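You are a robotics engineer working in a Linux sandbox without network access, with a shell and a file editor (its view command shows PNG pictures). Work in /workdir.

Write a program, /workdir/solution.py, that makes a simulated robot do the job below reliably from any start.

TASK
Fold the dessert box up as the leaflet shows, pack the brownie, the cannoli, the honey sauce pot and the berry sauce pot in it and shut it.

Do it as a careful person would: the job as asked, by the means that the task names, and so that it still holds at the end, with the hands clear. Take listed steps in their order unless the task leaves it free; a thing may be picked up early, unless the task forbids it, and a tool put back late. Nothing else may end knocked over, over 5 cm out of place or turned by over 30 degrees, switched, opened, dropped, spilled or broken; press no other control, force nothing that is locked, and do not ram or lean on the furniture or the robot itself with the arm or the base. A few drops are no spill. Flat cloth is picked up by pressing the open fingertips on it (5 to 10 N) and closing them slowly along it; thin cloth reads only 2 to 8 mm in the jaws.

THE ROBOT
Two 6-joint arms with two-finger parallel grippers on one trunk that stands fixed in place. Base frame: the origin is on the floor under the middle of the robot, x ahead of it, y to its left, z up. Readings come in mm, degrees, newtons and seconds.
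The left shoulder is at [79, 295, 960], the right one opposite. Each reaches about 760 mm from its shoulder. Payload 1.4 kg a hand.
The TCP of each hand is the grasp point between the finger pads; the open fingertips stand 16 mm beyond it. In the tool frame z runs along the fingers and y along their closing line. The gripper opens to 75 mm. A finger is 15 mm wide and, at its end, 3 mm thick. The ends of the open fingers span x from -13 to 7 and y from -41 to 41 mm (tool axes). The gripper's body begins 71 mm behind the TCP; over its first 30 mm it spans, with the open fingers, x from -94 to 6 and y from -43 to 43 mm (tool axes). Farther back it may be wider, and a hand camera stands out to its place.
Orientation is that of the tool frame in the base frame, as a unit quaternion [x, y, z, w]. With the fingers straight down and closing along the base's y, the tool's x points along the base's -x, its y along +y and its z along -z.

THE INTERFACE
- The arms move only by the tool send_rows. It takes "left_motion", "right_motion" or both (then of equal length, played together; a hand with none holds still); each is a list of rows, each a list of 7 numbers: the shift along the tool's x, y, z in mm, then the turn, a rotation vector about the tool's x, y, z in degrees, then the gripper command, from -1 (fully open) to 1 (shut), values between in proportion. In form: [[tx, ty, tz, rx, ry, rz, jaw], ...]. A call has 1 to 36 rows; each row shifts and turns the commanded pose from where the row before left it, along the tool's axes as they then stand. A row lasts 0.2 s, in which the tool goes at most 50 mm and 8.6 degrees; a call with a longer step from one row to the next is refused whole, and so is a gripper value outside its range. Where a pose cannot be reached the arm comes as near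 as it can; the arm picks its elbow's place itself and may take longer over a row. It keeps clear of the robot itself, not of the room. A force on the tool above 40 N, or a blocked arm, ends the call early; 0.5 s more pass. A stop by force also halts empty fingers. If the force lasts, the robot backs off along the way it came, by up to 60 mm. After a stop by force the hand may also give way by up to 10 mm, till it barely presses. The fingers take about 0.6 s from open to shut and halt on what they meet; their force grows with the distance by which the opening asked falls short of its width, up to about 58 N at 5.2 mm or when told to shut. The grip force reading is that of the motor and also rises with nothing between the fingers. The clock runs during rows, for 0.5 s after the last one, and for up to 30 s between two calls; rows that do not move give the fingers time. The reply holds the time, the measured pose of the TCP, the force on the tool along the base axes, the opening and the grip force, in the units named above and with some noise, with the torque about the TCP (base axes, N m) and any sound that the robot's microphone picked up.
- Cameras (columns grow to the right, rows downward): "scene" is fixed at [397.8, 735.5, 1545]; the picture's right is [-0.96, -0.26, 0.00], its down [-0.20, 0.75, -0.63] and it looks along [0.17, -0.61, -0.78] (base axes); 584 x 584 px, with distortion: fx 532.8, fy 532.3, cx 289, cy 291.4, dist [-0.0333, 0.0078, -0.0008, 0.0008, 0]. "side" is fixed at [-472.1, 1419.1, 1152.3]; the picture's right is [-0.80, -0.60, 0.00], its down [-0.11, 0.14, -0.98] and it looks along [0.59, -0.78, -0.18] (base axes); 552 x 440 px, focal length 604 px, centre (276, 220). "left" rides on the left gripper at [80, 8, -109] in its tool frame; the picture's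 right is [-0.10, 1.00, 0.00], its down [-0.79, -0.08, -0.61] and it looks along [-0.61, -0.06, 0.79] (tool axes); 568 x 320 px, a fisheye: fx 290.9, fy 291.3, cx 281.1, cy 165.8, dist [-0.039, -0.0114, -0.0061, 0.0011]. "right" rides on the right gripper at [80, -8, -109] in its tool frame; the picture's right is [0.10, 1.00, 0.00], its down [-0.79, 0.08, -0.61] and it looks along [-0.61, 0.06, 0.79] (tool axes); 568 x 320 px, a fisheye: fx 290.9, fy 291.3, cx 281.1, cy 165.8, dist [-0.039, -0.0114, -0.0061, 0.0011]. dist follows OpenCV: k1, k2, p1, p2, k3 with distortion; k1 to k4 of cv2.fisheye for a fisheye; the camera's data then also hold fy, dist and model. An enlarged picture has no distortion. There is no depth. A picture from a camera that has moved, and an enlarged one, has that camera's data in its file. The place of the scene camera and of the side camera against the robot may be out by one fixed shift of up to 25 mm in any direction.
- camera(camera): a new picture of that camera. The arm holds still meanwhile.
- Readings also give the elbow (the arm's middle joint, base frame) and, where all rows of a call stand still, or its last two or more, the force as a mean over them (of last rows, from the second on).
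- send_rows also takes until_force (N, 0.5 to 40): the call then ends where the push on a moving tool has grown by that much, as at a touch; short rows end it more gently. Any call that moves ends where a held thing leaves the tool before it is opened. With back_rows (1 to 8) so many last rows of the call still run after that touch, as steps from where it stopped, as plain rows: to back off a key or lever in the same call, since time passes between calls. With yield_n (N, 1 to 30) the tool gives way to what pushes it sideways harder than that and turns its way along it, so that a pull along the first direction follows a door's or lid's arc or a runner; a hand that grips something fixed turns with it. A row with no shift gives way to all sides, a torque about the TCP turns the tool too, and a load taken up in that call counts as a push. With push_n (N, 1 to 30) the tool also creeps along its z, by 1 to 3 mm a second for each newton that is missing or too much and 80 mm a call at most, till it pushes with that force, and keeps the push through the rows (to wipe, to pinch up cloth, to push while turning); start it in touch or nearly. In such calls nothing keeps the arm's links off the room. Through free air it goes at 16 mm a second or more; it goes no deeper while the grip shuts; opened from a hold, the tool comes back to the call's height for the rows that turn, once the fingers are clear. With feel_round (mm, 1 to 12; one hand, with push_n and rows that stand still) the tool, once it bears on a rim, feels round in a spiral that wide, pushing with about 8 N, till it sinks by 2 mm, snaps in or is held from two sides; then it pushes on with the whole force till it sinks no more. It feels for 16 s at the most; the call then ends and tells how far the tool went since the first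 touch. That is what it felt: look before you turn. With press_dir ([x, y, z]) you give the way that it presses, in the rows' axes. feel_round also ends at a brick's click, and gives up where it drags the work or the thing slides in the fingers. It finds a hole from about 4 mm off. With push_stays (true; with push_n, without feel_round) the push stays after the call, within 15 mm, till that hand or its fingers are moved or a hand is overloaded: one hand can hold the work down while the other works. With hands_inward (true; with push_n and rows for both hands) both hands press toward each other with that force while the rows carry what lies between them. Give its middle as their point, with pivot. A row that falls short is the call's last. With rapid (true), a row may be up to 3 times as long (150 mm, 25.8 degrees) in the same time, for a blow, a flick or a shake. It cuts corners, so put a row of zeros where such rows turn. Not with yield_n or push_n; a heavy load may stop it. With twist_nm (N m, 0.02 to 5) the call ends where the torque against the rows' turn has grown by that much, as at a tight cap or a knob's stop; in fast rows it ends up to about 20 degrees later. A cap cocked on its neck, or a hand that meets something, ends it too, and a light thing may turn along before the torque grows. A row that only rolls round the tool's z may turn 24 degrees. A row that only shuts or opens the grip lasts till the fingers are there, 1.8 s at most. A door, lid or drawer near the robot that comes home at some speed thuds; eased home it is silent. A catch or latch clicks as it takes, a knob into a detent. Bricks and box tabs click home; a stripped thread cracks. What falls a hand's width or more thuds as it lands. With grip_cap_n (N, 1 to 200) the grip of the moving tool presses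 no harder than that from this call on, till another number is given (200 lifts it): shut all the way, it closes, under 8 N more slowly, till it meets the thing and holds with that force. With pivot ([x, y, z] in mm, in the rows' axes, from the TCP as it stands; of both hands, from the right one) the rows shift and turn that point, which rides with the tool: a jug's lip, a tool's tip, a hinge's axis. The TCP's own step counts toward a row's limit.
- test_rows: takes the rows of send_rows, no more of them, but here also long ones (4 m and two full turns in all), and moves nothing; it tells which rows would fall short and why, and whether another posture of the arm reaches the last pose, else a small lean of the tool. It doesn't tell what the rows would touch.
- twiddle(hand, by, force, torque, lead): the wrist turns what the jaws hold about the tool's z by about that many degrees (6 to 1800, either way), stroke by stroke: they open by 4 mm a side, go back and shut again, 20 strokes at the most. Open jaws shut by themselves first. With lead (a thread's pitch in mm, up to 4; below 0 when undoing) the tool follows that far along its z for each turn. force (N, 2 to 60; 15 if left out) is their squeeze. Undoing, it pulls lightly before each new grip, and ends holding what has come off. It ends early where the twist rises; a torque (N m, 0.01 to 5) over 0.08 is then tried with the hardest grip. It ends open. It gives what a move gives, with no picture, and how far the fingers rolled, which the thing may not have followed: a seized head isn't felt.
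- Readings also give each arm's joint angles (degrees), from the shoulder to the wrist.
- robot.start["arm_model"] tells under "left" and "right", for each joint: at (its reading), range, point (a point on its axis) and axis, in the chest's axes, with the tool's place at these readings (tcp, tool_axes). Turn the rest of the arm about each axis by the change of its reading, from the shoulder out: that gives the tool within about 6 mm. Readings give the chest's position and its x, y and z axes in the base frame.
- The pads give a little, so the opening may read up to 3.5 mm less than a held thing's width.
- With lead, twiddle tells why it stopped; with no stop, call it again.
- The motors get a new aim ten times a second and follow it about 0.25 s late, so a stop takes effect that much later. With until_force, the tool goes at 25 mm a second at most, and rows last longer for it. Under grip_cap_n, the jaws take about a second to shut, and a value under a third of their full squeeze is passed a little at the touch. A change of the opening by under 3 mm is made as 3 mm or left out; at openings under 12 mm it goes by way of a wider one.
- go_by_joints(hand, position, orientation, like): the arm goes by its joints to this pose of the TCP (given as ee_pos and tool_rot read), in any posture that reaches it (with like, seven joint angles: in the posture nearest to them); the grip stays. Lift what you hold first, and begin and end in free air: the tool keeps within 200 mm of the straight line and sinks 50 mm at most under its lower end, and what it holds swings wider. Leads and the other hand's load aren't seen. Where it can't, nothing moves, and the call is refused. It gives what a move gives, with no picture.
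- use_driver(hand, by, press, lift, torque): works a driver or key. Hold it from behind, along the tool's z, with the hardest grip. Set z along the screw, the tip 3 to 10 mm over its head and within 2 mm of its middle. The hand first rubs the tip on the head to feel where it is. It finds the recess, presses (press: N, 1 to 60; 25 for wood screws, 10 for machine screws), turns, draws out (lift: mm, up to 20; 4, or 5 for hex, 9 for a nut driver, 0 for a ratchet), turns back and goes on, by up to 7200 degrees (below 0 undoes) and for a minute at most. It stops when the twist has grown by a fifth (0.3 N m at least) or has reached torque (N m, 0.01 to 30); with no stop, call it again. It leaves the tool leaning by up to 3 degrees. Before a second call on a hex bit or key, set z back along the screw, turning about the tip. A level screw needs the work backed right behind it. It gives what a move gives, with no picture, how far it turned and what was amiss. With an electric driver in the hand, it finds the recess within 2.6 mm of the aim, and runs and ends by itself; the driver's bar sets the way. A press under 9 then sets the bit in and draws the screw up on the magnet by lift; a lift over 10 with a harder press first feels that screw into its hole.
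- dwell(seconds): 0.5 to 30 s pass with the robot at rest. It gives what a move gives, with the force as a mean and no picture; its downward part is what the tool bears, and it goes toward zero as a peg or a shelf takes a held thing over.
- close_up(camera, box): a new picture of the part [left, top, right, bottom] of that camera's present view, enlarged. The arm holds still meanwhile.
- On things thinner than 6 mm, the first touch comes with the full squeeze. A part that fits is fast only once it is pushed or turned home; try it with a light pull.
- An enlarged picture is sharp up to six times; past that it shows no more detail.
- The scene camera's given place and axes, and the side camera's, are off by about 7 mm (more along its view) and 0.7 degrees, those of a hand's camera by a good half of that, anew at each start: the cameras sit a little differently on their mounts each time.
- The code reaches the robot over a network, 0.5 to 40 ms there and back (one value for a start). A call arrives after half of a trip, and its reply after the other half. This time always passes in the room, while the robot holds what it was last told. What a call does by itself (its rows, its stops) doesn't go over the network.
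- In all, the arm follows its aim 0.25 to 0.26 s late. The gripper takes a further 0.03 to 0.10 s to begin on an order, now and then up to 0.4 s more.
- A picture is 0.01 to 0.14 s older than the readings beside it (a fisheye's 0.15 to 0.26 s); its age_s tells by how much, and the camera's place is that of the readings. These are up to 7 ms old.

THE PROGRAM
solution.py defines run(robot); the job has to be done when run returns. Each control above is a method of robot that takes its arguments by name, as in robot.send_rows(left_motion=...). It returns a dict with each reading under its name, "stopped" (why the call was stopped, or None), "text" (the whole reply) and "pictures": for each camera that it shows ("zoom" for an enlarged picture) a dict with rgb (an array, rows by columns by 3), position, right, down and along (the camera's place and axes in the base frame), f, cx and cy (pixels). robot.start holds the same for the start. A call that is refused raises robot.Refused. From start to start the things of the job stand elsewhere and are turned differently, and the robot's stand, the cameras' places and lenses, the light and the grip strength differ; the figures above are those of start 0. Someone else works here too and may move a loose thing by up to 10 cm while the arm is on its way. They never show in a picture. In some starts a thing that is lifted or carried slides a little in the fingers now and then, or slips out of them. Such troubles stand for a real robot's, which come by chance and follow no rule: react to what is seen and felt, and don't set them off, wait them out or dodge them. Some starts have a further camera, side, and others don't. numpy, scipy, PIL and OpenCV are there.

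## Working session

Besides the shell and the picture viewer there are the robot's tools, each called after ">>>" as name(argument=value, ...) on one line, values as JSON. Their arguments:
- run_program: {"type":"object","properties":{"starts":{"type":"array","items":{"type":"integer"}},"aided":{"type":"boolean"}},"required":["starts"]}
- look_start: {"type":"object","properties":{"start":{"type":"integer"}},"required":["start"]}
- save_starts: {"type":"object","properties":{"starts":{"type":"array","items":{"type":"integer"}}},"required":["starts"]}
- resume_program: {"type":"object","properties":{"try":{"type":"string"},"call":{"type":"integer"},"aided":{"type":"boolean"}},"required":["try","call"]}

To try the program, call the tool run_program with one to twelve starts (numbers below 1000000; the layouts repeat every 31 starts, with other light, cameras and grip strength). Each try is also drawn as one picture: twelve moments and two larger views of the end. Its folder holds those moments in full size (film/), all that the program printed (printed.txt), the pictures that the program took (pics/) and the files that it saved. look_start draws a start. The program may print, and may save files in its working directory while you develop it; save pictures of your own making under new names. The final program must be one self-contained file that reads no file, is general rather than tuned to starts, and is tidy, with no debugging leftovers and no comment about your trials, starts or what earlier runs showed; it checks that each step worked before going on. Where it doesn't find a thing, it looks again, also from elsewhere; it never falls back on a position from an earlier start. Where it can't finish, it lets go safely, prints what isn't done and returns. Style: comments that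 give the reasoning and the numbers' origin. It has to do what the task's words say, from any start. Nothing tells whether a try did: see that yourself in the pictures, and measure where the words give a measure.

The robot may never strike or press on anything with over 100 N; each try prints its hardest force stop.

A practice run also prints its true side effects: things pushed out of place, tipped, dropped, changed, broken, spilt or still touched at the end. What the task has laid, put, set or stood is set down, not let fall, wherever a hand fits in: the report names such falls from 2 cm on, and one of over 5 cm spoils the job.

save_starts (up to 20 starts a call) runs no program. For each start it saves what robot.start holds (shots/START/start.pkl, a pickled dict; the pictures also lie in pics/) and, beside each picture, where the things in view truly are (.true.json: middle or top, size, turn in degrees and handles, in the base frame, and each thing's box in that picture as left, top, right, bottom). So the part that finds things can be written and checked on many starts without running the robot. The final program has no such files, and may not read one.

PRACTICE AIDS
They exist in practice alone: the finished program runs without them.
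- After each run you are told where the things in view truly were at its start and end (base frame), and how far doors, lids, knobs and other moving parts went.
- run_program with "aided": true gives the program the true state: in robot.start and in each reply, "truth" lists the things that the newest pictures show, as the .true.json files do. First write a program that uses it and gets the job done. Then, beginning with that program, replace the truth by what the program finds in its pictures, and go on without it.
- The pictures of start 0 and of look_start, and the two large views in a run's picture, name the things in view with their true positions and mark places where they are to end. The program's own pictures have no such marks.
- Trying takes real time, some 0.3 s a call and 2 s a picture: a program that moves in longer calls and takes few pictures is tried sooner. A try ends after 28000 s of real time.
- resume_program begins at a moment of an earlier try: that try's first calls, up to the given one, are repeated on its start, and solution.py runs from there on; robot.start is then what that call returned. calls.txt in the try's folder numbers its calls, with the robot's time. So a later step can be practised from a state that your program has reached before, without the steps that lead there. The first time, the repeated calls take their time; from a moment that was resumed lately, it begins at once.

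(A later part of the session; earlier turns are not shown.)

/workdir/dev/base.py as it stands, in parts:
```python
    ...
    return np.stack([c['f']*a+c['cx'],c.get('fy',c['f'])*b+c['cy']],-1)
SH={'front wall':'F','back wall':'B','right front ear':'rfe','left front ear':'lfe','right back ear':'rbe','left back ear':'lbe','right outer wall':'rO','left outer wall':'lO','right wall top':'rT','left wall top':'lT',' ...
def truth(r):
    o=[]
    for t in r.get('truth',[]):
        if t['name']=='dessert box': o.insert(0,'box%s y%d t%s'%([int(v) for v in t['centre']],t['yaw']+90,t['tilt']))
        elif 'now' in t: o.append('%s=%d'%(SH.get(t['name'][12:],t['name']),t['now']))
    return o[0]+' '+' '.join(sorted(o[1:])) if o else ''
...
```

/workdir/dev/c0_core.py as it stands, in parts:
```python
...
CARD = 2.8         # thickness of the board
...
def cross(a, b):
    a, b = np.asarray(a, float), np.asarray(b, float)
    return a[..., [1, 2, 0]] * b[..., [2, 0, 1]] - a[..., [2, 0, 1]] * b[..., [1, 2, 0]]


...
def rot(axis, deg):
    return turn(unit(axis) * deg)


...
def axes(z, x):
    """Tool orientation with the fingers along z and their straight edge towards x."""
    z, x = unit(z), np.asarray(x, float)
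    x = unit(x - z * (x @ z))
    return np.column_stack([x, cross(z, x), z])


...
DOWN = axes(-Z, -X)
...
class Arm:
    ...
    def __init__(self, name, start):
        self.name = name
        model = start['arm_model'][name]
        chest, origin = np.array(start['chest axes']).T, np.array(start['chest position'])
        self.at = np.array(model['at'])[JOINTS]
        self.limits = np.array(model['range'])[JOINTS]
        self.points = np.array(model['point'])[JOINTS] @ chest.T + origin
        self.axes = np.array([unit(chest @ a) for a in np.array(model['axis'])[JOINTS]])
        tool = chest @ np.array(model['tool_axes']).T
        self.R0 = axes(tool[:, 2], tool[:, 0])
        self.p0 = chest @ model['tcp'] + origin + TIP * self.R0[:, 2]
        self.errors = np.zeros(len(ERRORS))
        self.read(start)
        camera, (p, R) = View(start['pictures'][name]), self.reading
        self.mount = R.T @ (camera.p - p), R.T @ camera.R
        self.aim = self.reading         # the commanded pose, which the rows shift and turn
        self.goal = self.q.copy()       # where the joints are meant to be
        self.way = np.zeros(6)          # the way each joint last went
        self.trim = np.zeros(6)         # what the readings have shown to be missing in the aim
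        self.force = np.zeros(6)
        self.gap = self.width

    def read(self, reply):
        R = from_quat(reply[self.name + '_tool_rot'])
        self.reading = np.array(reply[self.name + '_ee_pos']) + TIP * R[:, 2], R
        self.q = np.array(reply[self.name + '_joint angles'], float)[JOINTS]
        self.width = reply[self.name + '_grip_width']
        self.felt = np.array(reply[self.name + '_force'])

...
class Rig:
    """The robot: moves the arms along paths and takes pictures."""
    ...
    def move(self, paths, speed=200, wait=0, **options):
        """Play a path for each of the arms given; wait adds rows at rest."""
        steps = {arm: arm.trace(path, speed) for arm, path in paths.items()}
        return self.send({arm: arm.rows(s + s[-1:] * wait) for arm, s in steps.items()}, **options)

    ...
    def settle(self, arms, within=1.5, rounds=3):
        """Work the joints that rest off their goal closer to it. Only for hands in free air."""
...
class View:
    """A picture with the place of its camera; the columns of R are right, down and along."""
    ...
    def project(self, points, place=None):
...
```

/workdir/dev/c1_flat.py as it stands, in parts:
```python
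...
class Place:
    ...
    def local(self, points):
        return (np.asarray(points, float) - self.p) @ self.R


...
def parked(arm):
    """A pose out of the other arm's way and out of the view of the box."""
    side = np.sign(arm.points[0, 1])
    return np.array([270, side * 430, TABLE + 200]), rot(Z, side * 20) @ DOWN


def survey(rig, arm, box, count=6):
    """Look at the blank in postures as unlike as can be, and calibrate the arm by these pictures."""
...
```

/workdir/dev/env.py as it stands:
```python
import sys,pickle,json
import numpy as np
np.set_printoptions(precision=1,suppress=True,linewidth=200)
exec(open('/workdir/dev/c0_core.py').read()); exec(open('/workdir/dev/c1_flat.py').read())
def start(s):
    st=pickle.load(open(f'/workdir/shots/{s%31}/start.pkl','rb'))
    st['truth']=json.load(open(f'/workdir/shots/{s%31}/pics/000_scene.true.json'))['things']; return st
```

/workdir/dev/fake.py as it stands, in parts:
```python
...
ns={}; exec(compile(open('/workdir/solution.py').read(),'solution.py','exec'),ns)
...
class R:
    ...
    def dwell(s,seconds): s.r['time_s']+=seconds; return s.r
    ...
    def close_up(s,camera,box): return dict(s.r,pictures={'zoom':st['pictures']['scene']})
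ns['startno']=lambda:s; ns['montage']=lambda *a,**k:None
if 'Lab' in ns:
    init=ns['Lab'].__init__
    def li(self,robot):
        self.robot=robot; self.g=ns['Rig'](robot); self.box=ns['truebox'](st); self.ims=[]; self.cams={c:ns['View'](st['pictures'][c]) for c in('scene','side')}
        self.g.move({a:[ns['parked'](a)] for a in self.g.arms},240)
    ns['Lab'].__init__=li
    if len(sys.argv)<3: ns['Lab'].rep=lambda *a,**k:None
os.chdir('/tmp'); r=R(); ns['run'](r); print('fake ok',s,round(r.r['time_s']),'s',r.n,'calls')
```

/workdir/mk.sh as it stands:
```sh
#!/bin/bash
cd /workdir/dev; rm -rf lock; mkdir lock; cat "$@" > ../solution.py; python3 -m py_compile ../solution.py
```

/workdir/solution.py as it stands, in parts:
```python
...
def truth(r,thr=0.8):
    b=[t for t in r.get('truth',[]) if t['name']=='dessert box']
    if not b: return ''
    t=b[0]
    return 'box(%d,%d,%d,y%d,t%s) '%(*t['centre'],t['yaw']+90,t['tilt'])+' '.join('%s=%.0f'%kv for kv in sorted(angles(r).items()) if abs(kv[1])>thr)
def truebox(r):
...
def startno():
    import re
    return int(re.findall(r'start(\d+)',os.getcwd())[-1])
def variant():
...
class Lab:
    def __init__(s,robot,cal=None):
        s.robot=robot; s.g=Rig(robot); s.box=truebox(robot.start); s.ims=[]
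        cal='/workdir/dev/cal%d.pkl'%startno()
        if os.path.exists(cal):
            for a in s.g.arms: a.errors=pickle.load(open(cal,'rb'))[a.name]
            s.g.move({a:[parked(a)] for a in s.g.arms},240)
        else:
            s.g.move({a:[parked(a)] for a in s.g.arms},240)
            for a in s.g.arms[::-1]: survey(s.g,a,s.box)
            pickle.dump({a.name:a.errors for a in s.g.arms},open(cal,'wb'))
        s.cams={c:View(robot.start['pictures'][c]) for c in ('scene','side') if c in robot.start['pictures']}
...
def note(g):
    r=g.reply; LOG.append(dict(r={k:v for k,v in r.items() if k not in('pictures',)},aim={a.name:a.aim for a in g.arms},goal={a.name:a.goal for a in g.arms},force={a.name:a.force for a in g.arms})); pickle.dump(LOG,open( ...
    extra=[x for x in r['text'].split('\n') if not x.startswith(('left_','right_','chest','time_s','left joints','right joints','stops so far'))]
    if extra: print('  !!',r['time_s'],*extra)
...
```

```bash
cd /workdir/dev; cat > c2_box.py <<'E'


# ---------------------------------------------------------------- the box as it is folded

SIDES = {'left': 1, 'right': -1}


def mirrored(half):
    return half + [(x, -y) for x, y in half[::-1]]


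# Each panel: its parent, a point of its crease, the way it lies from there, its outline when flat.
PANELS = {'floor': (None, None, None, mirrored([(-64, 103), (64, 103)])),
          'front': ('floor', (-64, 0), -X, mirrored([(-129.5, 100), (-64, 100)])),
          'back': ('floor', (64, 0), X, mirrored([(64, 100), (128, 100)])),
          'lid': ('back', (128, 0), X, mirrored([(128, 92.5), (254, 92.5)])),
          'flap': ('lid', (254, 0), X, mirrored([(254, 88), (292, 88), (314.8, 65.3)]))}
for name, s in SIDES.items():
    ear = [(68, 100), (70.3, 160.8), (112.4, 160.8), (126.5, 135.6), (127.7, 100)]
    for key, parent, crease, outline in (
            ('front ear', 'front', 100, [(-x, y) for x, y in ear]), ('back ear', 'back', 100, ear),
            ('outer', 'floor', 103, [(-66, 103), (-66, 168), (66, 168), (66, 103)]),
            ('top', name + ' outer', 168, [(-62, 168), (-62, 175), (62, 175), (62, 168)]),
            ('inner', name + ' top', 175, [(-61.4, 175), (-59.4, 239.4), (59.4, 239.4), (61.4, 175)]),
            ('wing', 'lid', 92, [(133, 92), (139.6, 111.9), (151.5, 125.7), (185.1, 148), (226.7, 148), (249, 92)])):
        PANELS[name + ' ' + key] = parent, (0, s * crease), s * Y, [(x, s * y) for x, y in outline]


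class Box(Place):
    """The box: its place and the angle of each crease (0 flat, 90 folded)."""

    def __init__(self, x, y, yaw, angles=None):
        super().__init__(x, y, yaw)
        self.angles = dict(angles or dict.fromkeys(PANELS, 0.0))

    def folded(self, angles):
        return Box(*self.xya, {**self.angles, **angles})

    def frame(self, name):
        """Turn and shift that take a point of the flat blank to its place on this panel."""
        parent, crease, outward, _ = PANELS[name]
        if parent is None:
            return self.R, self.p
        R, t = self.frame(parent)
        crease, fold = np.array([*crease, CARD / 2]), rot(cross(outward, Z), self.angles[name])
        return R @ fold, t + R @ (crease - fold @ crease)

    def on(self, name, point):
        R, t = self.frame(name)
        return np.asarray(point, float) @ R.T + t

    def pose(self, point, R, gap, finger=None, force=(0, 0, 0), jaw=None):
        """A step of a path, from the box frame: the point is that of the fingertip that lies
        towards `finger` (else the middle), which presses with `force`."""
        point, force = np.asarray(point, float), np.asarray(force, float)
        offset = np.zeros(3) if finger is None else R[:, 1] * np.sign(R[:, 1] @ finger) * gap / 2
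        return (self(point - offset), self.R @ R, gap if jaw is None else jaw,
                np.r_[self.R @ force, self.R @ cross(offset, force)])

    def tip(self, arm, finger=None):
        """Where that fingertip is read to be, in the box frame."""
        p, R = arm.pose()
        side = 0 if finger is None else np.sign(R[:, 1] @ self.R @ finger)
        return self.local(p + side * R[:, 1] * arm.width / 2)

    def distance(self, points, names):
        """Distance of each point from the nearest of these panels."""
        best = np.full(len(points), np.inf)
        for name in names:
            R, t = self.frame(name)
            flat, a = (points - t) @ R, np.array(PANELS[name][3], float)
            edge, to = np.roll(a, -1, 0) - a, flat[:, None, :2] - a
            along = np.clip((to * edge).sum(2) / (edge * edge).sum(1), 0, 1)
            beside = np.linalg.norm(to - along[..., None] * edge, axis=2).min(1)
            side = edge[:, 0] * to[..., 1] - edge[:, 1] * to[..., 0]
            beside[(side >= 0).all(1) | (side <= 0).all(1)] = 0
            best = np.minimum(best, np.hypot(beside, flat[:, 2] - CARD / 2) - CARD / 2)
        return best
E
cat > dbg.py <<'E'


import pickle, os, time, glob
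np.set_printoptions(precision=1, suppress=True, linewidth=200)
SH={'front wall':'F','back wall':'B','right front ear':'rfe','left front ear':'lfe','right back ear':'rbe','left back ear':'lbe','right outer wall':'rO','left outer wall':'lO','right wall top':'rT','left wall top':'lT','right inner wall':'rI','left inner wall':'lI','lid':'lid','tuck flap':'tuck','right lid wing':'rw','left lid wing':'lw'}
LONG={'F':'front','B':'back','lid':'lid','tuck':'flap'}
for n in ('left','right'): LONG.update({n[0]+k:n+' '+v for k,v in dict(fe='front ear',be='back ear',O='outer',T='top',I='inner',w='wing').items()})
def angles(r): return {SH.get(t['name'][12:],t['name']):t['now'] for t in r.get('truth',[]) if 'now' in t}
def truth(r,thr=0.8,only=None):
    b=[t for t in r.get('truth',[]) if t['name']=='dessert box']
    if not b: return ''
    t=b[0]
    return 'box(%d,%d,%d,y%d,t%s) '%(*t['centre'],t['yaw']+90,t['tilt'])+' '.join('%s=%.0f'%kv for kv in sorted(angles(r).items()) if abs(kv[1])>thr and (only is None or kv[0] in only))
def montage(ims,name,cols=3,size=440):
    ims=[cv2.resize(i,(size,int(size*i.shape[0]/i.shape[1])),interpolation=cv2.INTER_AREA) for i in ims]
    H=max(i.shape[0] for i in ims); ims=[np.pad(i,((0,H-i.shape[0]),(0,0),(0,0))) for i in ims]
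    for k,i in enumerate(ims): cv2.putText(i,str(k),(4,20),0,0.7,(255,255,0),2)
    cols=min(cols,len(ims))
    while len(ims)%cols: ims.append(np.zeros_like(ims[0]))
    cv2.imwrite(name+'.png',np.vstack([np.hstack(ims[i:i+cols]) for i in range(0,len(ims),cols)])[:,:,::-1])
def dzoom(robot,view,cam,pt,half):
    u=view.project(np.array([pt],float))[0]; h=half*view.f[0]/np.linalg.norm(np.array(pt)-view.p); H,W=view.rgb.shape[:2]
    r=robot.close_up(camera=cam,box=[float(max(0,u[0]-h)),float(max(0,u[1]-h)),float(min(W,u[0]+h)),float(min(H,u[1]+h))])
    return r['pictures']['zoom']
def startno():
    import re
    return int(re.findall(r'start(\d+)',os.getcwd())[-1])
class Count:
    def __init__(s,robot): s.r=robot; s.n=0; s.start=robot.start; s.Refused=robot.Refused
    def __getattr__(s,k):
        f=getattr(s.r,k)
        def g(**kw): s.n+=1; s.last=f(**kw); return s.last
        return g
LAB=None
class Lab:
    """stages with checkpoints; truth stands in for vision"""
    def __init__(s,robot):
        global LAB; LAB=s
        s.robot=robot=Count(robot); s.ims=[]; s.done=None; s.only=None
        t=robot.start.get('time_s',0)
        if t>0.01:
            fs=sorted(glob.glob('/workdir/dev/ck/%d_*.pkl'%startno()),key=os.path.getmtime)
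            fs=[f for f in fs if abs(float(f.split('_')[-1][:-4])-t)<0.6]
            ck=pickle.load(open(fs[-1],'rb')); s.start=ck['start']; cur=robot.start; robot.start=s.start; s.g=Rig(robot); s.g.reply=cur
            for a in s.g.arms: a.__dict__.update(ck[a.name]); a.read(cur)
            s.box=Box(*ck['xya'],ck['angles']); s.done=ck['done']; robot.n=ck['n']; s.mem=ck['mem']
        else:
            s.start=robot.start; s.g=Rig(robot); s.box=Box(0,0,0); s.sense(); s.mem={}
            cal='/workdir/dev/cal%d.pkl'%startno()
            s.g.move({a:[parked(a)] for a in s.g.arms},240)
            if os.path.exists(cal):
                for a in s.g.arms: a.errors=pickle.load(open(cal,'rb'))[a.name]
            else:
                for a in s.g.arms[::-1]: survey(s.g,a,s.box)
                pickle.dump({a.name:a.errors for a in s.g.arms},open(cal,'wb'))
        s.cams={c:View(s.start['pictures'][c]) for c in ('scene','side') if c in s.start['pictures']}
    def sense(s):
        r=s.g.reply; b=[t for t in r['truth'] if t['name']=='dessert box'][0]
        s.box=Box(b['centre'][0],b['centre'][1],b['yaw']+90,{**s.box.angles,**{LONG[k]:v for k,v in angles(r).items()}})
        return s.box
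    def mark(s,name):
        os.makedirs('/workdir/dev/ck',exist_ok=True); t=s.g.reply['time_s']
        if 'left_ee_pos' not in s.robot.last: s.g.reply=s.robot.dwell(seconds=0.5); t=s.g.reply['time_s']
        ck=dict(start=s.start,xya=s.box.xya,angles=s.box.angles,done=name,n=s.robot.n,mem=s.mem,**{a.name:{k:v for k,v in a.__dict__.items() if k!='views'} for a in s.g.arms})
        pickle.dump(ck,open('/workdir/dev/ck/%d_%s_%.1f.pkl'%(startno(),name,t),'wb')); print('## %s: call %d t %.1f'%(name,s.robot.n,t),truth(s.g.reply))
    def play(s,*stages):
        names=[f.__name__ for f in stages]
        for f in stages[names.index(s.done)+1 if s.done else 0:]:
            f(s); s.mark(f.__name__)
    def go(s,arm,path,tag=None,speed=150,finger=None,**kw):
        s.g.move({arm:path},speed,**kw)
        if tag is not None: s.rep(arm,tag,finger)
    def rep(s,arm,tag='',finger=None):
        r=s.g.reply
        print('%.0f'%r['time_s'],tag,arm.name[0],s.box.tip(arm,finger).round(),'F',(arm.felt@s.box.R).round(),'w',arm.width,truth(r,only=s.only))
    def shot(s,p,half=150,cam='side'):
        if cam not in s.cams: cam='scene'
        s.ims.append(dzoom(s.robot,s.cams[cam],cam,s.box(p),half)['rgb']); montage(s.ims,'m')
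LOG=[]
def note(g):
    r=g.reply; LOG.append(dict(r={k:v for k,v in r.items() if k not in('pictures',)},aim={a.name:a.aim for a in g.arms},goal={a.name:a.goal for a in g.arms},force={a.name:a.force for a in g.arms})); pickle.dump(LOG,open('log.pkl','wb'))
    extra=[x for x in r['text'].split('\n') if not x.startswith(('left_','right_','chest','time_s','left joints','right joints','stops so far'))]
    if extra: print('  !!',r['time_s'],*extra)
E
cat > e8.py <<'E'
def land(L,arm,pose,point,finger,height=(40,14,4)):
    """pose(shift) -> path entry; come down in stages, making up for the error read on the way"""
    bias=np.zeros(3)
    for h in height:
        L.g.move({arm:[pose(bias+h*Z)]},200 if h==height[0] else 70)
        err=L.box.tip(arm,finger)-point-h*Z; print('   land',h,err)
        bias[:2]-=0.8*err[:2]
    return bias
def front(L):
    g=L.g; l=g.left; b=L.box; L.only=['F']
    h=np.array([-62,60,CARD]); u=-X; ax=cross(u,Z); R0=axes(-Z,Y)
    def pose(a,gap,H=0,shift=0,jaw=None): return b.pose(h+shift,rot(ax,a)@R0,gap,-u,-H*Z,jaw)
    g.move({l:[pose(-3,75,0,90*Z)]},240)
    bias=land(L,l,lambda d:pose(-3,75,0,d+2*X),h+2*X,-u)
    L.go(l,[pose(-3,75,4,bias+2*X),pose(-3,75,22,bias+2*X)],'press',40,-u)
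    h=L.box.tip(l,-u); h[2]=CARD
    for k,(C,top) in enumerate([(10,36),(14,38),(20,38),(20,38),(20,38)]):
        L.go(l,[pose(-3,l.width-5,22,jaw=0)],'close',60,-u,wait=4,grip_cap_n=C)
        w=l.width
        if w<10: break
        L.go(l,[pose(top,w,22,jaw=0)],'roll',60,-u)
        if l.width<10: break
        L.go(l,[pose(top,l.width,22,jaw=75),pose(-3,min(75,l.width+12),22,jaw=75)],'back',80,-u)
    L.shot([-64,60,30],100)
def lean(L):
    g=L.g; l=g.left; b=L.sense(); L.only=['F']; R0=axes(-Z,Y)
    def pose(a,H=0,up=0,jaw=0): return b.pose(np.array([-64,60,0])+rot(Y,a)@[0,0,4+up],rot(Y,a)@R0,3,None,-H*Z,jaw)
    L.go(l,[pose(0,6)],'pinch',60,grip_cap_n=40,wait=2)
    for a in (12,23):
        L.go(l,[pose(a,6)],'lean%d'%a,60,wait=1)
    L.go(l,[pose(5,6),pose(5,0,jaw=60),pose(0,0,100,jaw=60)],'free',100)
    g.reply=L.robot.dwell(seconds=3); L.rep(l,'3s')
def run(robot):
    Lab(robot).play(front,lean)
E
python3 - <<'E'
import re
s=open('/workdir/dev/fake.py').read()
i=s.index("if 'Lab' in ns:"); j=s.index("os.chdir")
s=s[:i]+"""if 'Lab' in ns:
    ns['Lab'].mark=lambda *a:None
    if len(sys.argv)<3: ns['Lab'].rep=lambda *a,**k:None; ns['print']=lambda *a,**k:None
    ns['survey']=lambda *a:None; ex=os.path.exists
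    ns['pickle']=type('P',(),dict(load=staticmethod(lambda f:dict(left=np.zeros(18),right=np.zeros(18))),dump=staticmethod(lambda *a:None)))
    ns['open']=lambda *a:None
"""+s[j:]
open('/workdir/dev/fake.py','w').write(s)
s=open('/workdir/dev/env.py').read()
s=s.replace("exec(open('/workdir/dev/c1_flat.py').read())","exec(open('/workdir/dev/c1_flat.py').read()); exec(open('/workdir/dev/c2_box.py').read())")
open('/workdir/dev/env.py','w').write(s)
E
cd /workdir; ./mk.sh c0_core.py c1_flat.py c2_box.py dbg.py e8.py; for s in 21 25 19; do python3 dev/fake.py $s; done
```

```text
fake ok 21 23 s 11 calls
fake ok 25 24 s 11 calls
fake ok 19 24 s 11 calls
```

>>> run_program(starts=[21,25], aided=true)

```text
start 21: the program ran to its end; ended at 53 s after 26 calls; force stops 0; side effects: none; picture: runs/016_start21/film.png
truly, at the start (base frame, mm): dessert box middle [386.0, 152.0, 741.0], turned -87.0 degrees; brownie middle [471.0, -182.0, 762.0], turned -103.0 degrees; dessert box inside top [390.0, 152.0, 743.0], turned -87.0 degrees; cannoli middle [546.0, -178.0, 763.0], turned -91.0 degrees; honey sauce pot middle [399.0, -141.0, 762.0], turned -95.0 degrees; berry sauce pot middle [329.0, -190.0, 762.0], turned -95.0 degrees; dessert box front wall middle [290.0, 147.0, 741.0], turned to 0.0 degrees (shut 90.0, open 0.0); dessert box right front ear middle [297.0, 19.0, 741.0], turned to -0.0 degrees (shut 90.0, open 0.0); dessert box right outer wall middle [392.0, 16.0, 741.0], turned to 0.0 degrees (shut 90.0, open 0.0); dessert box left front ear middle [284.0, 276.0, 741.0], turned to -0.0 degrees (shut 90.0, open 0.0); dessert box left outer wall middle [379.0, 288.0, 741.0], turned to 0.0 degrees (shut 90.0, open 0.0); dessert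 box right wall top middle [394.0, -20.0, 741.0], turned to 0.0 degrees (shut 90.0, open 0.0); dessert box back wall middle [482.0, 157.0, 741.0], turned to -0.0 degrees (shut 90.0, open 0.0); dessert box left wall top middle [378.0, 324.0, 741.0], turned to 0.0 degrees (shut 90.0, open 0.0); dessert box right inner wall middle [396.0, -55.0, 741.0], turned to 0.0 degrees (shut 90.0, open 0.0); dessert box right back ear middle [487.0, 28.0, 741.0], turned to 0.0 degrees (shut 90.0, open 0.0)
truly, at the end (base frame, mm): dessert box middle [379.0, 156.0, 742.0], turned -84.0 degrees; brownie middle [471.0, -182.0, 762.0], turned -103.0 degrees; dessert box inside top [383.0, 156.0, 743.0], turned -84.0 degrees; cannoli middle [546.0, -179.0, 763.0], turned -91.0 degrees; honey sauce pot middle [399.0, -141.0, 762.0], turned -95.0 degrees; berry sauce pot middle [329.0, -191.0, 762.0], turned -95.0 degrees; dessert box front wall middle [296.0, 147.0, 768.0], turned to 54.3 degrees (shut 90.0, open 0.0); dessert box left front ear middle [284.0, 275.0, 767.0], turned to 0.0 degrees (shut 90.0, open 0.0); dessert box left outer wall middle [365.0, 291.0, 742.0], turned to 0.0 degrees (shut 90.0, open 0.0); dessert box left wall top middle [361.0, 327.0, 742.0], turned to -0.0 degrees (shut 90.0, open 0.0); dessert box right front ear middle [310.0, 19.0, 767.0], turned to 0.0 degrees (shut 90.0, open 0.0); dessert box left inner wall middle [357.0, 362.0, 742.0], turned to 0.0 degrees (shut 90.0, open 0.0); dessert box back wall middle [475.0, 166.0, 742.0], turned to -0.0 degrees (shut 90.0, open 0.0); dessert box left back ear middle [460.0, 294.0, 742.0], turned to 0.3 degrees (shut 90.0, open 0.0); dessert box right outer wall middle [393.0, 20.0, 742.0], turned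 to -0.0 degrees (shut 90.0, open 0.0); dessert box right wall top middle [397.0, -15.0, 742.0], turned to 0.0 degrees (shut 90.0, open 0.0)
truly, parts that move: dessert box front wall turns from 90 (shut) to 0 (open) degrees: 0 at the start, 0 to 101.7 on the way, 54.3 at the end; dessert box right front ear turns from 90 (shut) to 0 (open) degrees: -0 at the start, -0 to -0 on the way, 0 at the end; dessert box right outer wall turns from 90 (shut) to 0 (open) degrees: 0 at the start, 0 to 0.1 on the way, -0 at the end; dessert box left front ear turns from 90 (shut) to 0 (open) degrees: -0 at the start, -0 to -0 on the way, 0 at the end; dessert box left outer wall turns from 90 (shut) to 0 (open) degrees: 0 at the start, 0 to 0.1 on the way, 0 at the end; dessert box right wall top turns from 90 (shut) to 0 (open) degrees: 0 at the start, 0 to 0 on the way, 0 at the end; dessert box back wall turns from 90 (shut) to 0 (open) degrees: -0 at the start, -0.1 to 0.4 on the way, -0 at the end; dessert box left wall top turns from 90 (shut) to 0 (open) degrees: 0 at the start, 0 to 0 on the way, -0 at the end
   land 40 [-8.5  6.2 -4.8]
   land 14 [ 0.2  0.4 -5.9]
   land 4 [ 1.6 -1.7 -5. ]
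10 press l [-64.  58.  -4.] F [-0. -1. 23.] w 75.0 box(386,152,742,y3,t0) 
12 close l [-74.  56.  -2.] F [ 3. -1. 13.] w 59.5 box(385,152,742,y3,t0) 
14 roll l [-66.  58.  -2.] F [-6.  1. 21.] w 59.2 box(385,152,741,y3,t0) F=38
16 back l [-71.  56.  -2.] F [ 3. -1. 15.] w 75.0 box(385,152,742,y3,t0) F=12
17 close l [-74.  55.  -2.] F [-2.  1. 11.] w 60.1 box(381,152,742,y3,t0) F=12
20 roll l [-69.  58.  -2.] F [-6.  1. 22.] w 59.9 box(381,152,742,y3,t0) F=53
22 back l [-75.  55.  -2.] F [ 2. -0. 16.] w 75.0 box(381,152,742,y3,t0) F=18
24 close l [-77.  55.  -3.] F [-3.  1. 25.] w 59.8 box(379,152,742,y4,t0) F=16
26 roll l [-71.  58.  -2.] F [-7.  2. 22.] w 58.7 box(379,152,742,y4,t0) F=58
28 back l [-77.  56.  -2.] F [ 3. -2. 17.] w 74.6 box(379,152,742,y4,t0) F=20
30 close l [-80.  55.  -1.] F [-2.  3. 16.] w 58.3 box(376,152,742,y5,t0) F=20
32 roll l [-74.  59.  -2.] F [-7.  1. 20.] w 57.4 box(376,152,742,y5,t0) F=62
34 back l [-79.  56.  -2.] F [ 2. -2. 16.] w 74.9 box(376,152,742,y5,t0) F=26
41 close l [-93.  53.  -2.] F [ 4.  0. 11.] w 3.5 box(364,153,741,y7,t0) F=82
## front: call 21 t 41.8 box(364,153,741,y7,t0) F=83
44 pinch l [-65.  59.  -1.] F [-4.  0.  4.] w 2.3 box(364,153,742,y7,t0) F=89
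45 lean12 l [-57.  59.  -1.] F [-6.  1.  6.] w 2.6 box(373,155,742,y7,t0) F=97
46 lean23 l [-32.  54.  -0.] F [-5.  1.  9.] w 2.8 box(399,153,742,y7,t0) F=102
49 free l [-62.  57. 105.] F [ 0.  2. -3.] w 59.5 box(379,156,742,y6,t0) F=54
53 3s l [-62.  57. 105.] F [ 0.  2. -3.] w 59.5 box(379,156,742,y6,t0) F=54
## lean: call 26 t 52.7 box(379,156,742,y6,t0) F=54

start 25: the program ran to its end; ended at 54 s after 26 calls; force stops 0; side effects: none; picture: runs/016_start25/film.png
truly, at the start (base frame, mm): dessert box middle [365.0, 120.0, 741.0], turned -97.0 degrees; brownie middle [402.0, -265.0, 762.0], turned 85.0 degrees; dessert box inside top [369.0, 119.0, 743.0], turned -97.0 degrees; cannoli middle [328.0, -278.0, 763.0], turned 97.0 degrees; honey sauce pot middle [479.0, -297.0, 762.0], turned 93.0 degrees; berry sauce pot middle [541.0, -239.0, 762.0], turned 93.0 degrees; dessert board middle [438.0, -273.0, 746.0], turned 93.0 degrees; dessert box right front ear middle [255.0, 3.0, 741.0], turned to -0.0 degrees (shut 90.0, open 0.0); dessert box front wall middle [269.0, 131.0, 741.0], turned to 0.0 degrees (shut 90.0, open 0.0); dessert box right outer wall middle [349.0, -15.0, 741.0], turned to 0.0 degrees (shut 90.0, open 0.0); dessert box right wall top middle [345.0, -51.0, 741.0], turned to 0.0 degrees (shut 90.0, open 0.0); dessert box right inner wall middle [341.0, -86.0, 741.0], turned to 0.0 degrees (shut 90.0, open 0.0); dessert box right back ear middle [445.0, -19.0, 741.0], turned to 0.0 degrees (shut 90.0, open 0.0); dessert box left front ear middle [285.0, 258.0, 741.0], turned to -0.0 degrees (shut 90.0, open 0.0); dessert box back wall middle [461.0, 109.0, 741.0], turned to -0.0 degrees (shut 90.0, open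 0.0); dessert box left outer wall middle [380.0, 255.0, 741.0], turned to 0.0 degrees (shut 90.0, open 0.0)
truly, at the end (base frame, mm): dessert box middle [363.0, 113.0, 742.0], turned -96.0 degrees; brownie middle [402.0, -265.0, 762.0], turned 85.0 degrees; dessert box inside top [367.0, 112.0, 743.0], turned -96.0 degrees; cannoli middle [328.0, -278.0, 763.0], turned 97.0 degrees; honey sauce pot middle [479.0, -297.0, 762.0], turned 93.0 degrees; berry sauce pot middle [541.0, -239.0, 762.0], turned 93.0 degrees; dessert box front wall middle [281.0, 121.0, 768.0], turned to 54.3 degrees (shut 90.0, open 0.0); dessert box left front ear middle [295.0, 249.0, 767.0], turned to 0.0 degrees (shut 90.0, open 0.0); dessert box left outer wall middle [377.0, 248.0, 742.0], turned to 0.0 degrees (shut 90.0, open 0.0); dessert box left wall top middle [381.0, 283.0, 742.0], turned to -0.0 degrees (shut 90.0, open 0.0); dessert box left inner wall middle [385.0, 319.0, 742.0], turned to 0.0 degrees (shut 90.0, open 0.0); dessert box right front ear middle [268.0, -7.0, 767.0], turned to 0.0 degrees (shut 90.0, open 0.0); dessert box back wall middle [459.0, 102.0, 742.0], turned to -0.0 degrees (shut 90.0, open 0.0); dessert box left back ear middle [471.0, 230.0, 742.0], turned to 0.2 degrees (shut 90.0, open 0.0); dessert box right outer wall middle [349.0, -23.0, 742.0], turned to 0.1 degrees (shut 90.0, open 0.0); dessert box right wall top middle [345.0, -58.0, 742.0], turned to 0.0 degrees (shut 90.0, open 0.0)
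truly, parts that move: dessert box right front ear turns from 90 (shut) to 0 (open) degrees: -0 at the start, -0 to -0 on the way, 0 at the end; dessert box front wall turns from 90 (shut) to 0 (open) degrees: 0 at the start, 0 to 103.5 on the way, 54.3 at the end; dessert box right outer wall turns from 90 (shut) to 0 (open) degrees: 0 at the start, 0 to 0.1 on the way, 0.1 at the end; dessert box right wall top turns from 90 (shut) to 0 (open) degrees: 0 at the start, 0 to 0 on the way, 0 at the end; dessert box right inner wall turns from 90 (shut) to 0 (open) degrees: 0 at the start, 0 to 0 on the way, 0 at the end; dessert box right back ear turns from 90 (shut) to 0 (open) degrees: 0 at the start, 0 to 0 on the way, 0 at the end; dessert box left front ear turns from 90 (shut) to 0 (open) degrees: -0 at the start, -0 to -0 on the way, 0 at the end; dessert box back wall turns from 90 (shut) to 0 (open) degrees: -0 at the start, -0.1 to 0.2 on the way, -0 at the end
   land 40 [-11.    3.9  -4.4]
   land 14 [ 4.4 -2.7 -2.4]
   land 4 [-2.7  2.1 -3.8]
10 press l [-65.  62.  -1.] F [-2.  2. 26.] w 74.9 box(365,120,742,y-7,t0) 
12 close l [-76.  62.  -0.] F [ 5. -1. 18.] w 60.8 box(363,120,742,y-6,t0) 
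14 roll l [-67.  59.   3.] F [-4. -2. 26.] w 60.5 box(363,120,742,y-6,t0) F=39
16 back l [-74.  63.   0.] F [ 1.  1. 19.] w 74.5 box(363,120,742,y-6,t0) F=12
18 close l [-74.  64.  -1.] F [-2.  1. 25.] w 61.2 box(361,120,742,y-6,t0) F=10
20 roll l [-67.  60.   2.] F [-4. -1. 25.] w 60.5 box(361,120,742,y-6,t0) F=52
22 back l [-74.  64.   1.] F [ 3. -0. 18.] w 74.9 box(361,120,742,y-6,t0) F=16
24 close l [-76.  65.  -1.] F [-2.  0. 23.] w 59.7 box(360,120,742,y-6,t0) F=15
26 roll l [-69.  60.   3.] F [-5.  0. 23.] w 58.9 box(360,120,742,y-6,t0) F=57
29 back l [-76.  64.   0.] F [ 1.  0. 22.] w 74.9 box(360,120,742,y-6,t0) F=18
30 close l [-76.  62.   1.] F [-1.  1. 15.] w 58.5 box(358,119,742,y-6,t0) F=18
33 roll l [-70.  60.   3.] F [-6. -0. 24.] w 57.7 box(358,119,742,y-6,t0) F=60
35 back l [-77.  64.   0.] F [ 1. -0. 22.] w 74.5 box(358,119,742,y-6,t0) F=23
42 close l [-85.  60.   1.] F [ 3.  1. 15.] w 2.7 box(348,117,741,y-5,t0) F=80
## front: call 21 t 42.6 box(348,117,741,y-5,t0) F=80
44 pinch l [-65.  64.   2.] F [-5.  4.  9.] w 2.3 box(348,116,741,y-5,t0) F=89
46 lean12 l [-59.  61.   3.] F [-7.  2.  9.] w 2.7 box(354,115,741,y-4,t0) F=98
47 lean23 l [-39.  58.   4.] F [-6.  1. 11.] w 2.7 box(375,110,742,y-3,t0) F=104
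50 free l [-60.  58. 104.] F [-0.  0. -2.] w 59.7 box(363,113,742,y-6,t0) F=54
54 3s l [-60.  58. 104.] F [-0.  0. -2.] w 59.7 box(363,113,742,y-6,t0) F=54
## lean: call 26 t 53.5 box(363,113,742,y-6,t0) F=54
```

```bash
cd /workdir/dev; cat > e9.py <<'E'
def front(L): pass
def lean(L): pass
def hold(L,arm,point,H=18,tilt=30,roll=90,gap=0):
    b=L.box; d=b(point)-arm.points[0]; hd=np.degrees(np.arctan2(d[1],d[0]))
    R=b.R.T@rot(Z,hd)@rot(Y,-tilt)@rot(Z,roll)@DOWN; point=np.array(point,float)
    L.g.move({arm:[b.pose(point+110*Z,R,gap)]},240)
    L.g.move({arm:[b.pose(point+10*Z,R,gap)]},150)
    L.go(arm,[b.pose(point,R,gap),b.pose(point,R,gap,None,-H*Z)],'hold',60)
    return R
def over(L):
    g=L.g; l,r=g.arms; b=L.sense(); L.only=['F']; R0=axes(-Z,Y)
    hold(L,r,[25,-65,CARD],roll=-90)
    def pose(a,rad=55,f=0,jaw=0): return b.pose(np.array([-64,60,1.4])+rot(Y,a)@[-rad,0,-5],R0,jaw,None,rot(Y,a)@[0,0,f])
    g.move({l:[b.pose([-135,60,100],R0,0),b.pose([-125,60,35],R0,0)]},200)
    for top,t in ((75,0),(90,0),(115,0),(135,0),(135,10),(160,0)):
        L.go(l,[pose(a,f=5) for a in np.linspace(50,top,5)],'push%d'%top,100)
        if t: g.reply=L.robot.dwell(seconds=t)
        L.go(l,[pose(a) for a in np.linspace(top,50,4)]+[b.pose([-130,60,35],R0,0)],'rest',200)
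def run(robot):
    Lab(robot).play(front,lean,over)
E
cd /workdir; ./mk.sh c0_core.py c1_flat.py c2_box.py dbg.py e9.py; for s in 21; do python3 dev/fake.py $s; done; tail -3 runs/016_start21/calls.txt
```

```text
fake ok 21 44 s 17 calls
24 46.2 s send_rows
25 49.1 s send_rows
26 52.7 s dwell
```

>>> resume_program(try="016_start21", call=26, aided=true)

```text
start 21: the program ran to its end; ended at 93 s after 17 calls; force stops 0; side effects: dessert box is still touched; dessert box front is still touched; picture: runs/017_start21/film.png
truly, at the start (base frame, mm): dessert box middle [386.0, 152.0, 741.0], turned -87.0 degrees; brownie middle [471.0, -182.0, 762.0], turned -103.0 degrees; dessert box inside top [390.0, 152.0, 743.0], turned -87.0 degrees; cannoli middle [546.0, -178.0, 763.0], turned -91.0 degrees; honey sauce pot middle [399.0, -141.0, 762.0], turned -95.0 degrees; berry sauce pot middle [329.0, -190.0, 762.0], turned -95.0 degrees; dessert box front wall middle [290.0, 147.0, 741.0], turned to 0.0 degrees (shut 90.0, open 0.0); dessert box right front ear middle [297.0, 19.0, 741.0], turned to -0.0 degrees (shut 90.0, open 0.0); dessert box right outer wall middle [392.0, 16.0, 741.0], turned to 0.0 degrees (shut 90.0, open 0.0); dessert box left front ear middle [284.0, 276.0, 741.0], turned to -0.0 degrees (shut 90.0, open 0.0); dessert box left outer wall middle [379.0, 288.0, 741.0], turned to 0.0 degrees (shut 90.0, open 0.0); dessert box right wall top middle [394.0, -20.0, 741.0], turned to 0.0 degrees (shut 90.0, open 0.0); dessert box back wall middle [482.0, 157.0, 741.0], turned to -0.0 degrees (shut 90.0, open 0.0); dessert box left wall top middle [378.0, 324.0, 741.0], turned to 0.0 degrees (shut 90.0, open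 0.0); dessert box right inner wall middle [396.0, -55.0, 741.0], turned to 0.0 degrees (shut 90.0, open 0.0); dessert box right back ear middle [487.0, 28.0, 741.0], turned to 0.0 degrees (shut 90.0, open 0.0)
truly, at the end (base frame, mm): dessert box middle [387.0, 158.0, 741.0], turned -88.0 degrees; brownie middle [471.0, -182.0, 762.0], turned -103.0 degrees; dessert box inside top [391.0, 158.0, 743.0], turned -88.0 degrees; cannoli middle [546.0, -179.0, 763.0], turned -91.0 degrees; honey sauce pot middle [399.0, -141.0, 762.0], turned -95.0 degrees; berry sauce pot middle [329.0, -191.0, 762.0], turned -95.0 degrees; dessert box right outer wall middle [391.0, 22.0, 742.0], turned to 0.0 degrees (shut 90.0, open 0.0); dessert box right front ear middle [348.0, 28.0, 765.0], turned to 0.0 degrees (shut 90.0, open 0.0); dessert box front wall middle [345.0, 157.0, 765.0], turned to 132.3 degrees (shut 90.0, open 0.0); dessert box right back ear middle [486.0, 32.0, 742.0], turned to 0.0 degrees (shut 90.0, open 0.0); dessert box right wall top middle [392.0, -14.0, 742.0], turned to 0.0 degrees (shut 90.0, open 0.0); dessert box back wall middle [484.0, 161.0, 742.0], turned to 0.0 degrees (shut 90.0, open 0.0); dessert box left front ear middle [340.0, 285.0, 765.0], turned to 0.0 degrees (shut 90.0, open 0.0); dessert box right inner wall middle [393.0, -49.0, 742.0], turned to 0.0 degrees (shut 90.0, open 0.0); dessert box left outer wall middle [383.0, 294.0, 742.0], turned to 0.1 degrees (shut 90.0, open 0.0); dessert box right lid wing middle [583.0, 48.0, 742.0], turned to 0.0 degrees (shut 90.0, open 0.0)
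truly, parts that move: dessert box front wall turns from 90 (shut) to 0 (open) degrees: 0 at the start, 0 to 132.3 on the way, 132.3 at the end; dessert box right front ear turns from 90 (shut) to 0 (open) degrees: -0 at the start, -0 to -0 on the way, 0 at the end; dessert box right outer wall turns from 90 (shut) to 0 (open) degrees: 0 at the start, 0 to 0.1 on the way, 0 at the end; dessert box left front ear turns from 90 (shut) to 0 (open) degrees: -0 at the start, -0 to -0 on the way, 0 at the end; dessert box left outer wall turns from 90 (shut) to 0 (open) degrees: 0 at the start, 0 to 0.1 on the way, 0.1 at the end; dessert box right wall top turns from 90 (shut) to 0 (open) degrees: 0 at the start, 0 to 0 on the way, 0 at the end; dessert box back wall turns from 90 (shut) to 0 (open) degrees: -0 at the start, -0.1 to 0.4 on the way, 0 at the end; dessert box left wall top turns from 90 (shut) to 0 (open) degrees: 0 at the start, 0 to 0 on the way, -0 at the end
59 hold r [ 10. -71. -12.] F [-1. -0. 21.] w 0.0 box(379,156,741,y6,t0) F=54
62 push75 l [-64.  58.  54.] F [-7.  2. -1.] w 0.0 box(379,156,741,y6,t0) F=92
63 rest l [-131.   66.   37.] F [ 2. -2. -0.] w 0.0 box(379,156,741,y6,t0) F=54
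65 push90 l [-54.  60.  57.] F [-8.  3. -1.] w 0.0 box(380,156,741,y5,t0) F=99
67 rest l [-131.   64.   36.] F [ 3. -3. -1.] w 0.0 box(380,156,741,y5,t0) F=55
68 push115 l [-35.  61.  51.] F [-8.  2. -1.] w 0.0 box(383,157,741,y4,t0) F=115
70 rest l [-131.   65.   38.] F [ 3. -2. -1.] w 0.0 box(383,157,741,y4,t0) F=58
73 push135 l [-20.  58.  44.] F [-10.   1.   8.] w 0.0 box(384,157,741,y4,t0) F=129
74 rest l [-130.   66.   36.] F [ 3. -2. -2.] w 0.0 box(384,157,741,y4,t0) F=65
77 push135 l [-18.  57.  46.] F [-9.  1.  8.] w 0.0 box(384,157,741,y4,t0) F=129
89 rest l [-131.   65.   38.] F [ 4. -2. -1.] w 0.0 box(384,157,741,y3,t0) F=76
91 push160 l [-29.  67.  23.] F [-9.  2. 10.] w 0.0 box(387,158,741,y2,t0) F=132
93 rest l [-133.   62.   37.] F [ 3. -2. -1.] w 0.0 box(387,158,741,y2,t0) F=132
## over: call 43 t 93.2 box(387,158,741,y2,t0) F=132
```

```bash
cd /workdir/dev
cat > e9.py <<'E'
def front(L): pass
def lean(L): pass
def hold(L,arm,point,H=18,tilt=30,roll=90,gap=0):
    b=L.box; d=b(point)-arm.points[0]; hd=np.degrees(np.arctan2(d[1],d[0]))
    R=b.R.T@rot(Z,hd)@rot(Y,-tilt)@rot(Z,roll)@DOWN; point=np.array(point,float)
    L.g.move({arm:[b.pose(point+110*Z,R,gap)]},240)
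    L.g.move({arm:[b.pose(point+10*Z,R,gap)]},150); L.g.settle([arm],4,2)
    L.go(arm,[b.pose(point,R,gap),b.pose(point,R,gap,None,-H*Z)],'hold',60)
    return R
def over(L):
    g=L.g; l,r=g.arms; b=L.sense(); R0=axes(-Z,Y)
    if startno()==25: return hook(L)
    L.only=['F']
    hold(L,r,[50,-30,CARD],roll=90,tilt=25)
    def pose(a,rad=55,f=0,off=-5): return b.pose(np.array([-64,50,1.4])+rot(Y,a)@[-rad,0,off],R0,0,None,rot(Y,a)@[0,0,f])
    g.move({l:[b.pose([-135,50,100],R0,0),b.pose([-125,50,35],R0,0)]},200)
    L.go(l,[pose(a,f=2+a/15) for a in np.linspace(50,150,8)],'push',100)
    L.go(l,[pose(165,f=15)],'push',100); L.go(l,[pose(178,f=22)],'push',100)
    g.reply=L.robot.dwell(seconds=8); L.rep(l,'8s'); L.shot([-30,0,30],120)
    L.go(l,[pose(a) for a in np.linspace(170,50,6)]+[b.pose([-130,50,35],R0,0)],'rest',200)
    g.move({l:[b.pose([-130,50,100],R0,0),b.pose([-20,50,100],R0,0),b.pose([-20,50,45],R0,0)]},200)
    L.go(l,[pose(a,f=-(100-a)/7,off=5) for a in np.linspace(100,15,6)],'open',100)
    g.reply=L.robot.dwell(seconds=8); L.rep(l,'8s')
    L.go(l,[pose(a,off=5) for a in np.linspace(15,120,6)],'rest',200)
def hook(L):
    g=L.g; l,r=g.arms; b=L.box; L.only=['B','lid','tuck','lw']
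    hold(L,r,[25,0,CARD],roll=90,tilt=25,H=20)
    R=rot(Y,-20)@rot(X,-20)@DOWN
    def pose(a,C=4,dy=0,up=0,F=None):
        f=b.folded({'back':a,'lid':0.7*a}); p=b.local(f.on('flap',[272,88+dy,0]))+up*Z; n=b.R.T@f.frame('flap')[0]@Z
        return b.pose(p-n*min(a/4,8),R,75,Y,-C*Y+n*a/25 if F is None else F)
    g.move({l:[pose(0,0,12,80),pose(0,0,12,15)]},240); g.settle([l]); L.rep(l,'above',Y)
    L.go(l,[pose(0,0,12),pose(0,0,12,F=-2*Z),pose(0,F=-2*Z-5*Y)],'in',40,Y)
    for a in (8,20,35,50):
        L.go(l,[pose(a-5),pose(a)],'lift%d'%a,100,Y)
    L.shot([150,0,80],200)
    g.reply=L.robot.dwell(seconds=5); L.rep(l,'5s')
    L.go(l,[pose(50,0,50)],'off',100,Y)
def run(robot):
    Lab(robot).play(front,lean,over)
E
cd /workdir; ./mk.sh c0_core.py c1_flat.py c2_box.py dbg.py e9.py; for s in 21 25; do python3 dev/fake.py $s; done
```

```text
fake ok 21 44 s 14 callsTraceback (most recent call last):
  File "/workdir/dev/fake.py", line 35, in <module>
    os.chdir('/tmp'); r=R(); ns['run'](r); print('fake ok',s,round(r.r['time_s']),'s',r.n,'calls')
                             ~~~~~~~~~^^^
  File "solution.py", line 684, in run
    Lab(robot).play(front,lean,over)
    ~~~~~~~~~~~~~~~^^^^^^^^^^^^^^^^^
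  File "solution.py", line 630, in play
    f(s); s.mark(f.__name__)
    ~^^^
  File "solution.py", line 656, in over
    if startno()==25: return hook(L)
                             ~~~~^^^
  File "solution.py", line 676, in hook
    g.move({l:[pose(0,0,12,80),pose(0,0,12,15)]},240); g.settle([l]); L.rep(l,'above',Y)
    ~~~~~~^^^^^^^^^^^^^^^^^^^^^^^^^^^^^^^^^^^^^^^^^^^
  File "solution.py", line 228, in move
    steps = {arm: arm.trace(path, speed) for arm, path in paths.items()}
                  ~~~~~~~~~^^^^^^^^^^^^^
  File "solution.py", line 174, in trace
    raise Failed('the %s arm does not reach %s' % (self.name, np.round(p1)))
Failed: the left arm does not reach [639. 152. 832.]
```

```bash
cd /workdir; sed -i 's/R=rot(Y,-20)@rot(X,-20)@DOWN/R=rot(X,-20)@rot(Y,-33)@DOWN/; s/pose(0,0,12,80)/pose(0,0,12,60)/' dev/e9.py;  ./mk.sh c0_core.py c1_flat.py c2_box.py dbg.py e9.py; for s in 21 25; do python3 dev/fake.py $s 2>&1 | tail -1; done
```

```text
fake ok 21 44 s 14 calls
fake ok 25 30 s 16 calls
```

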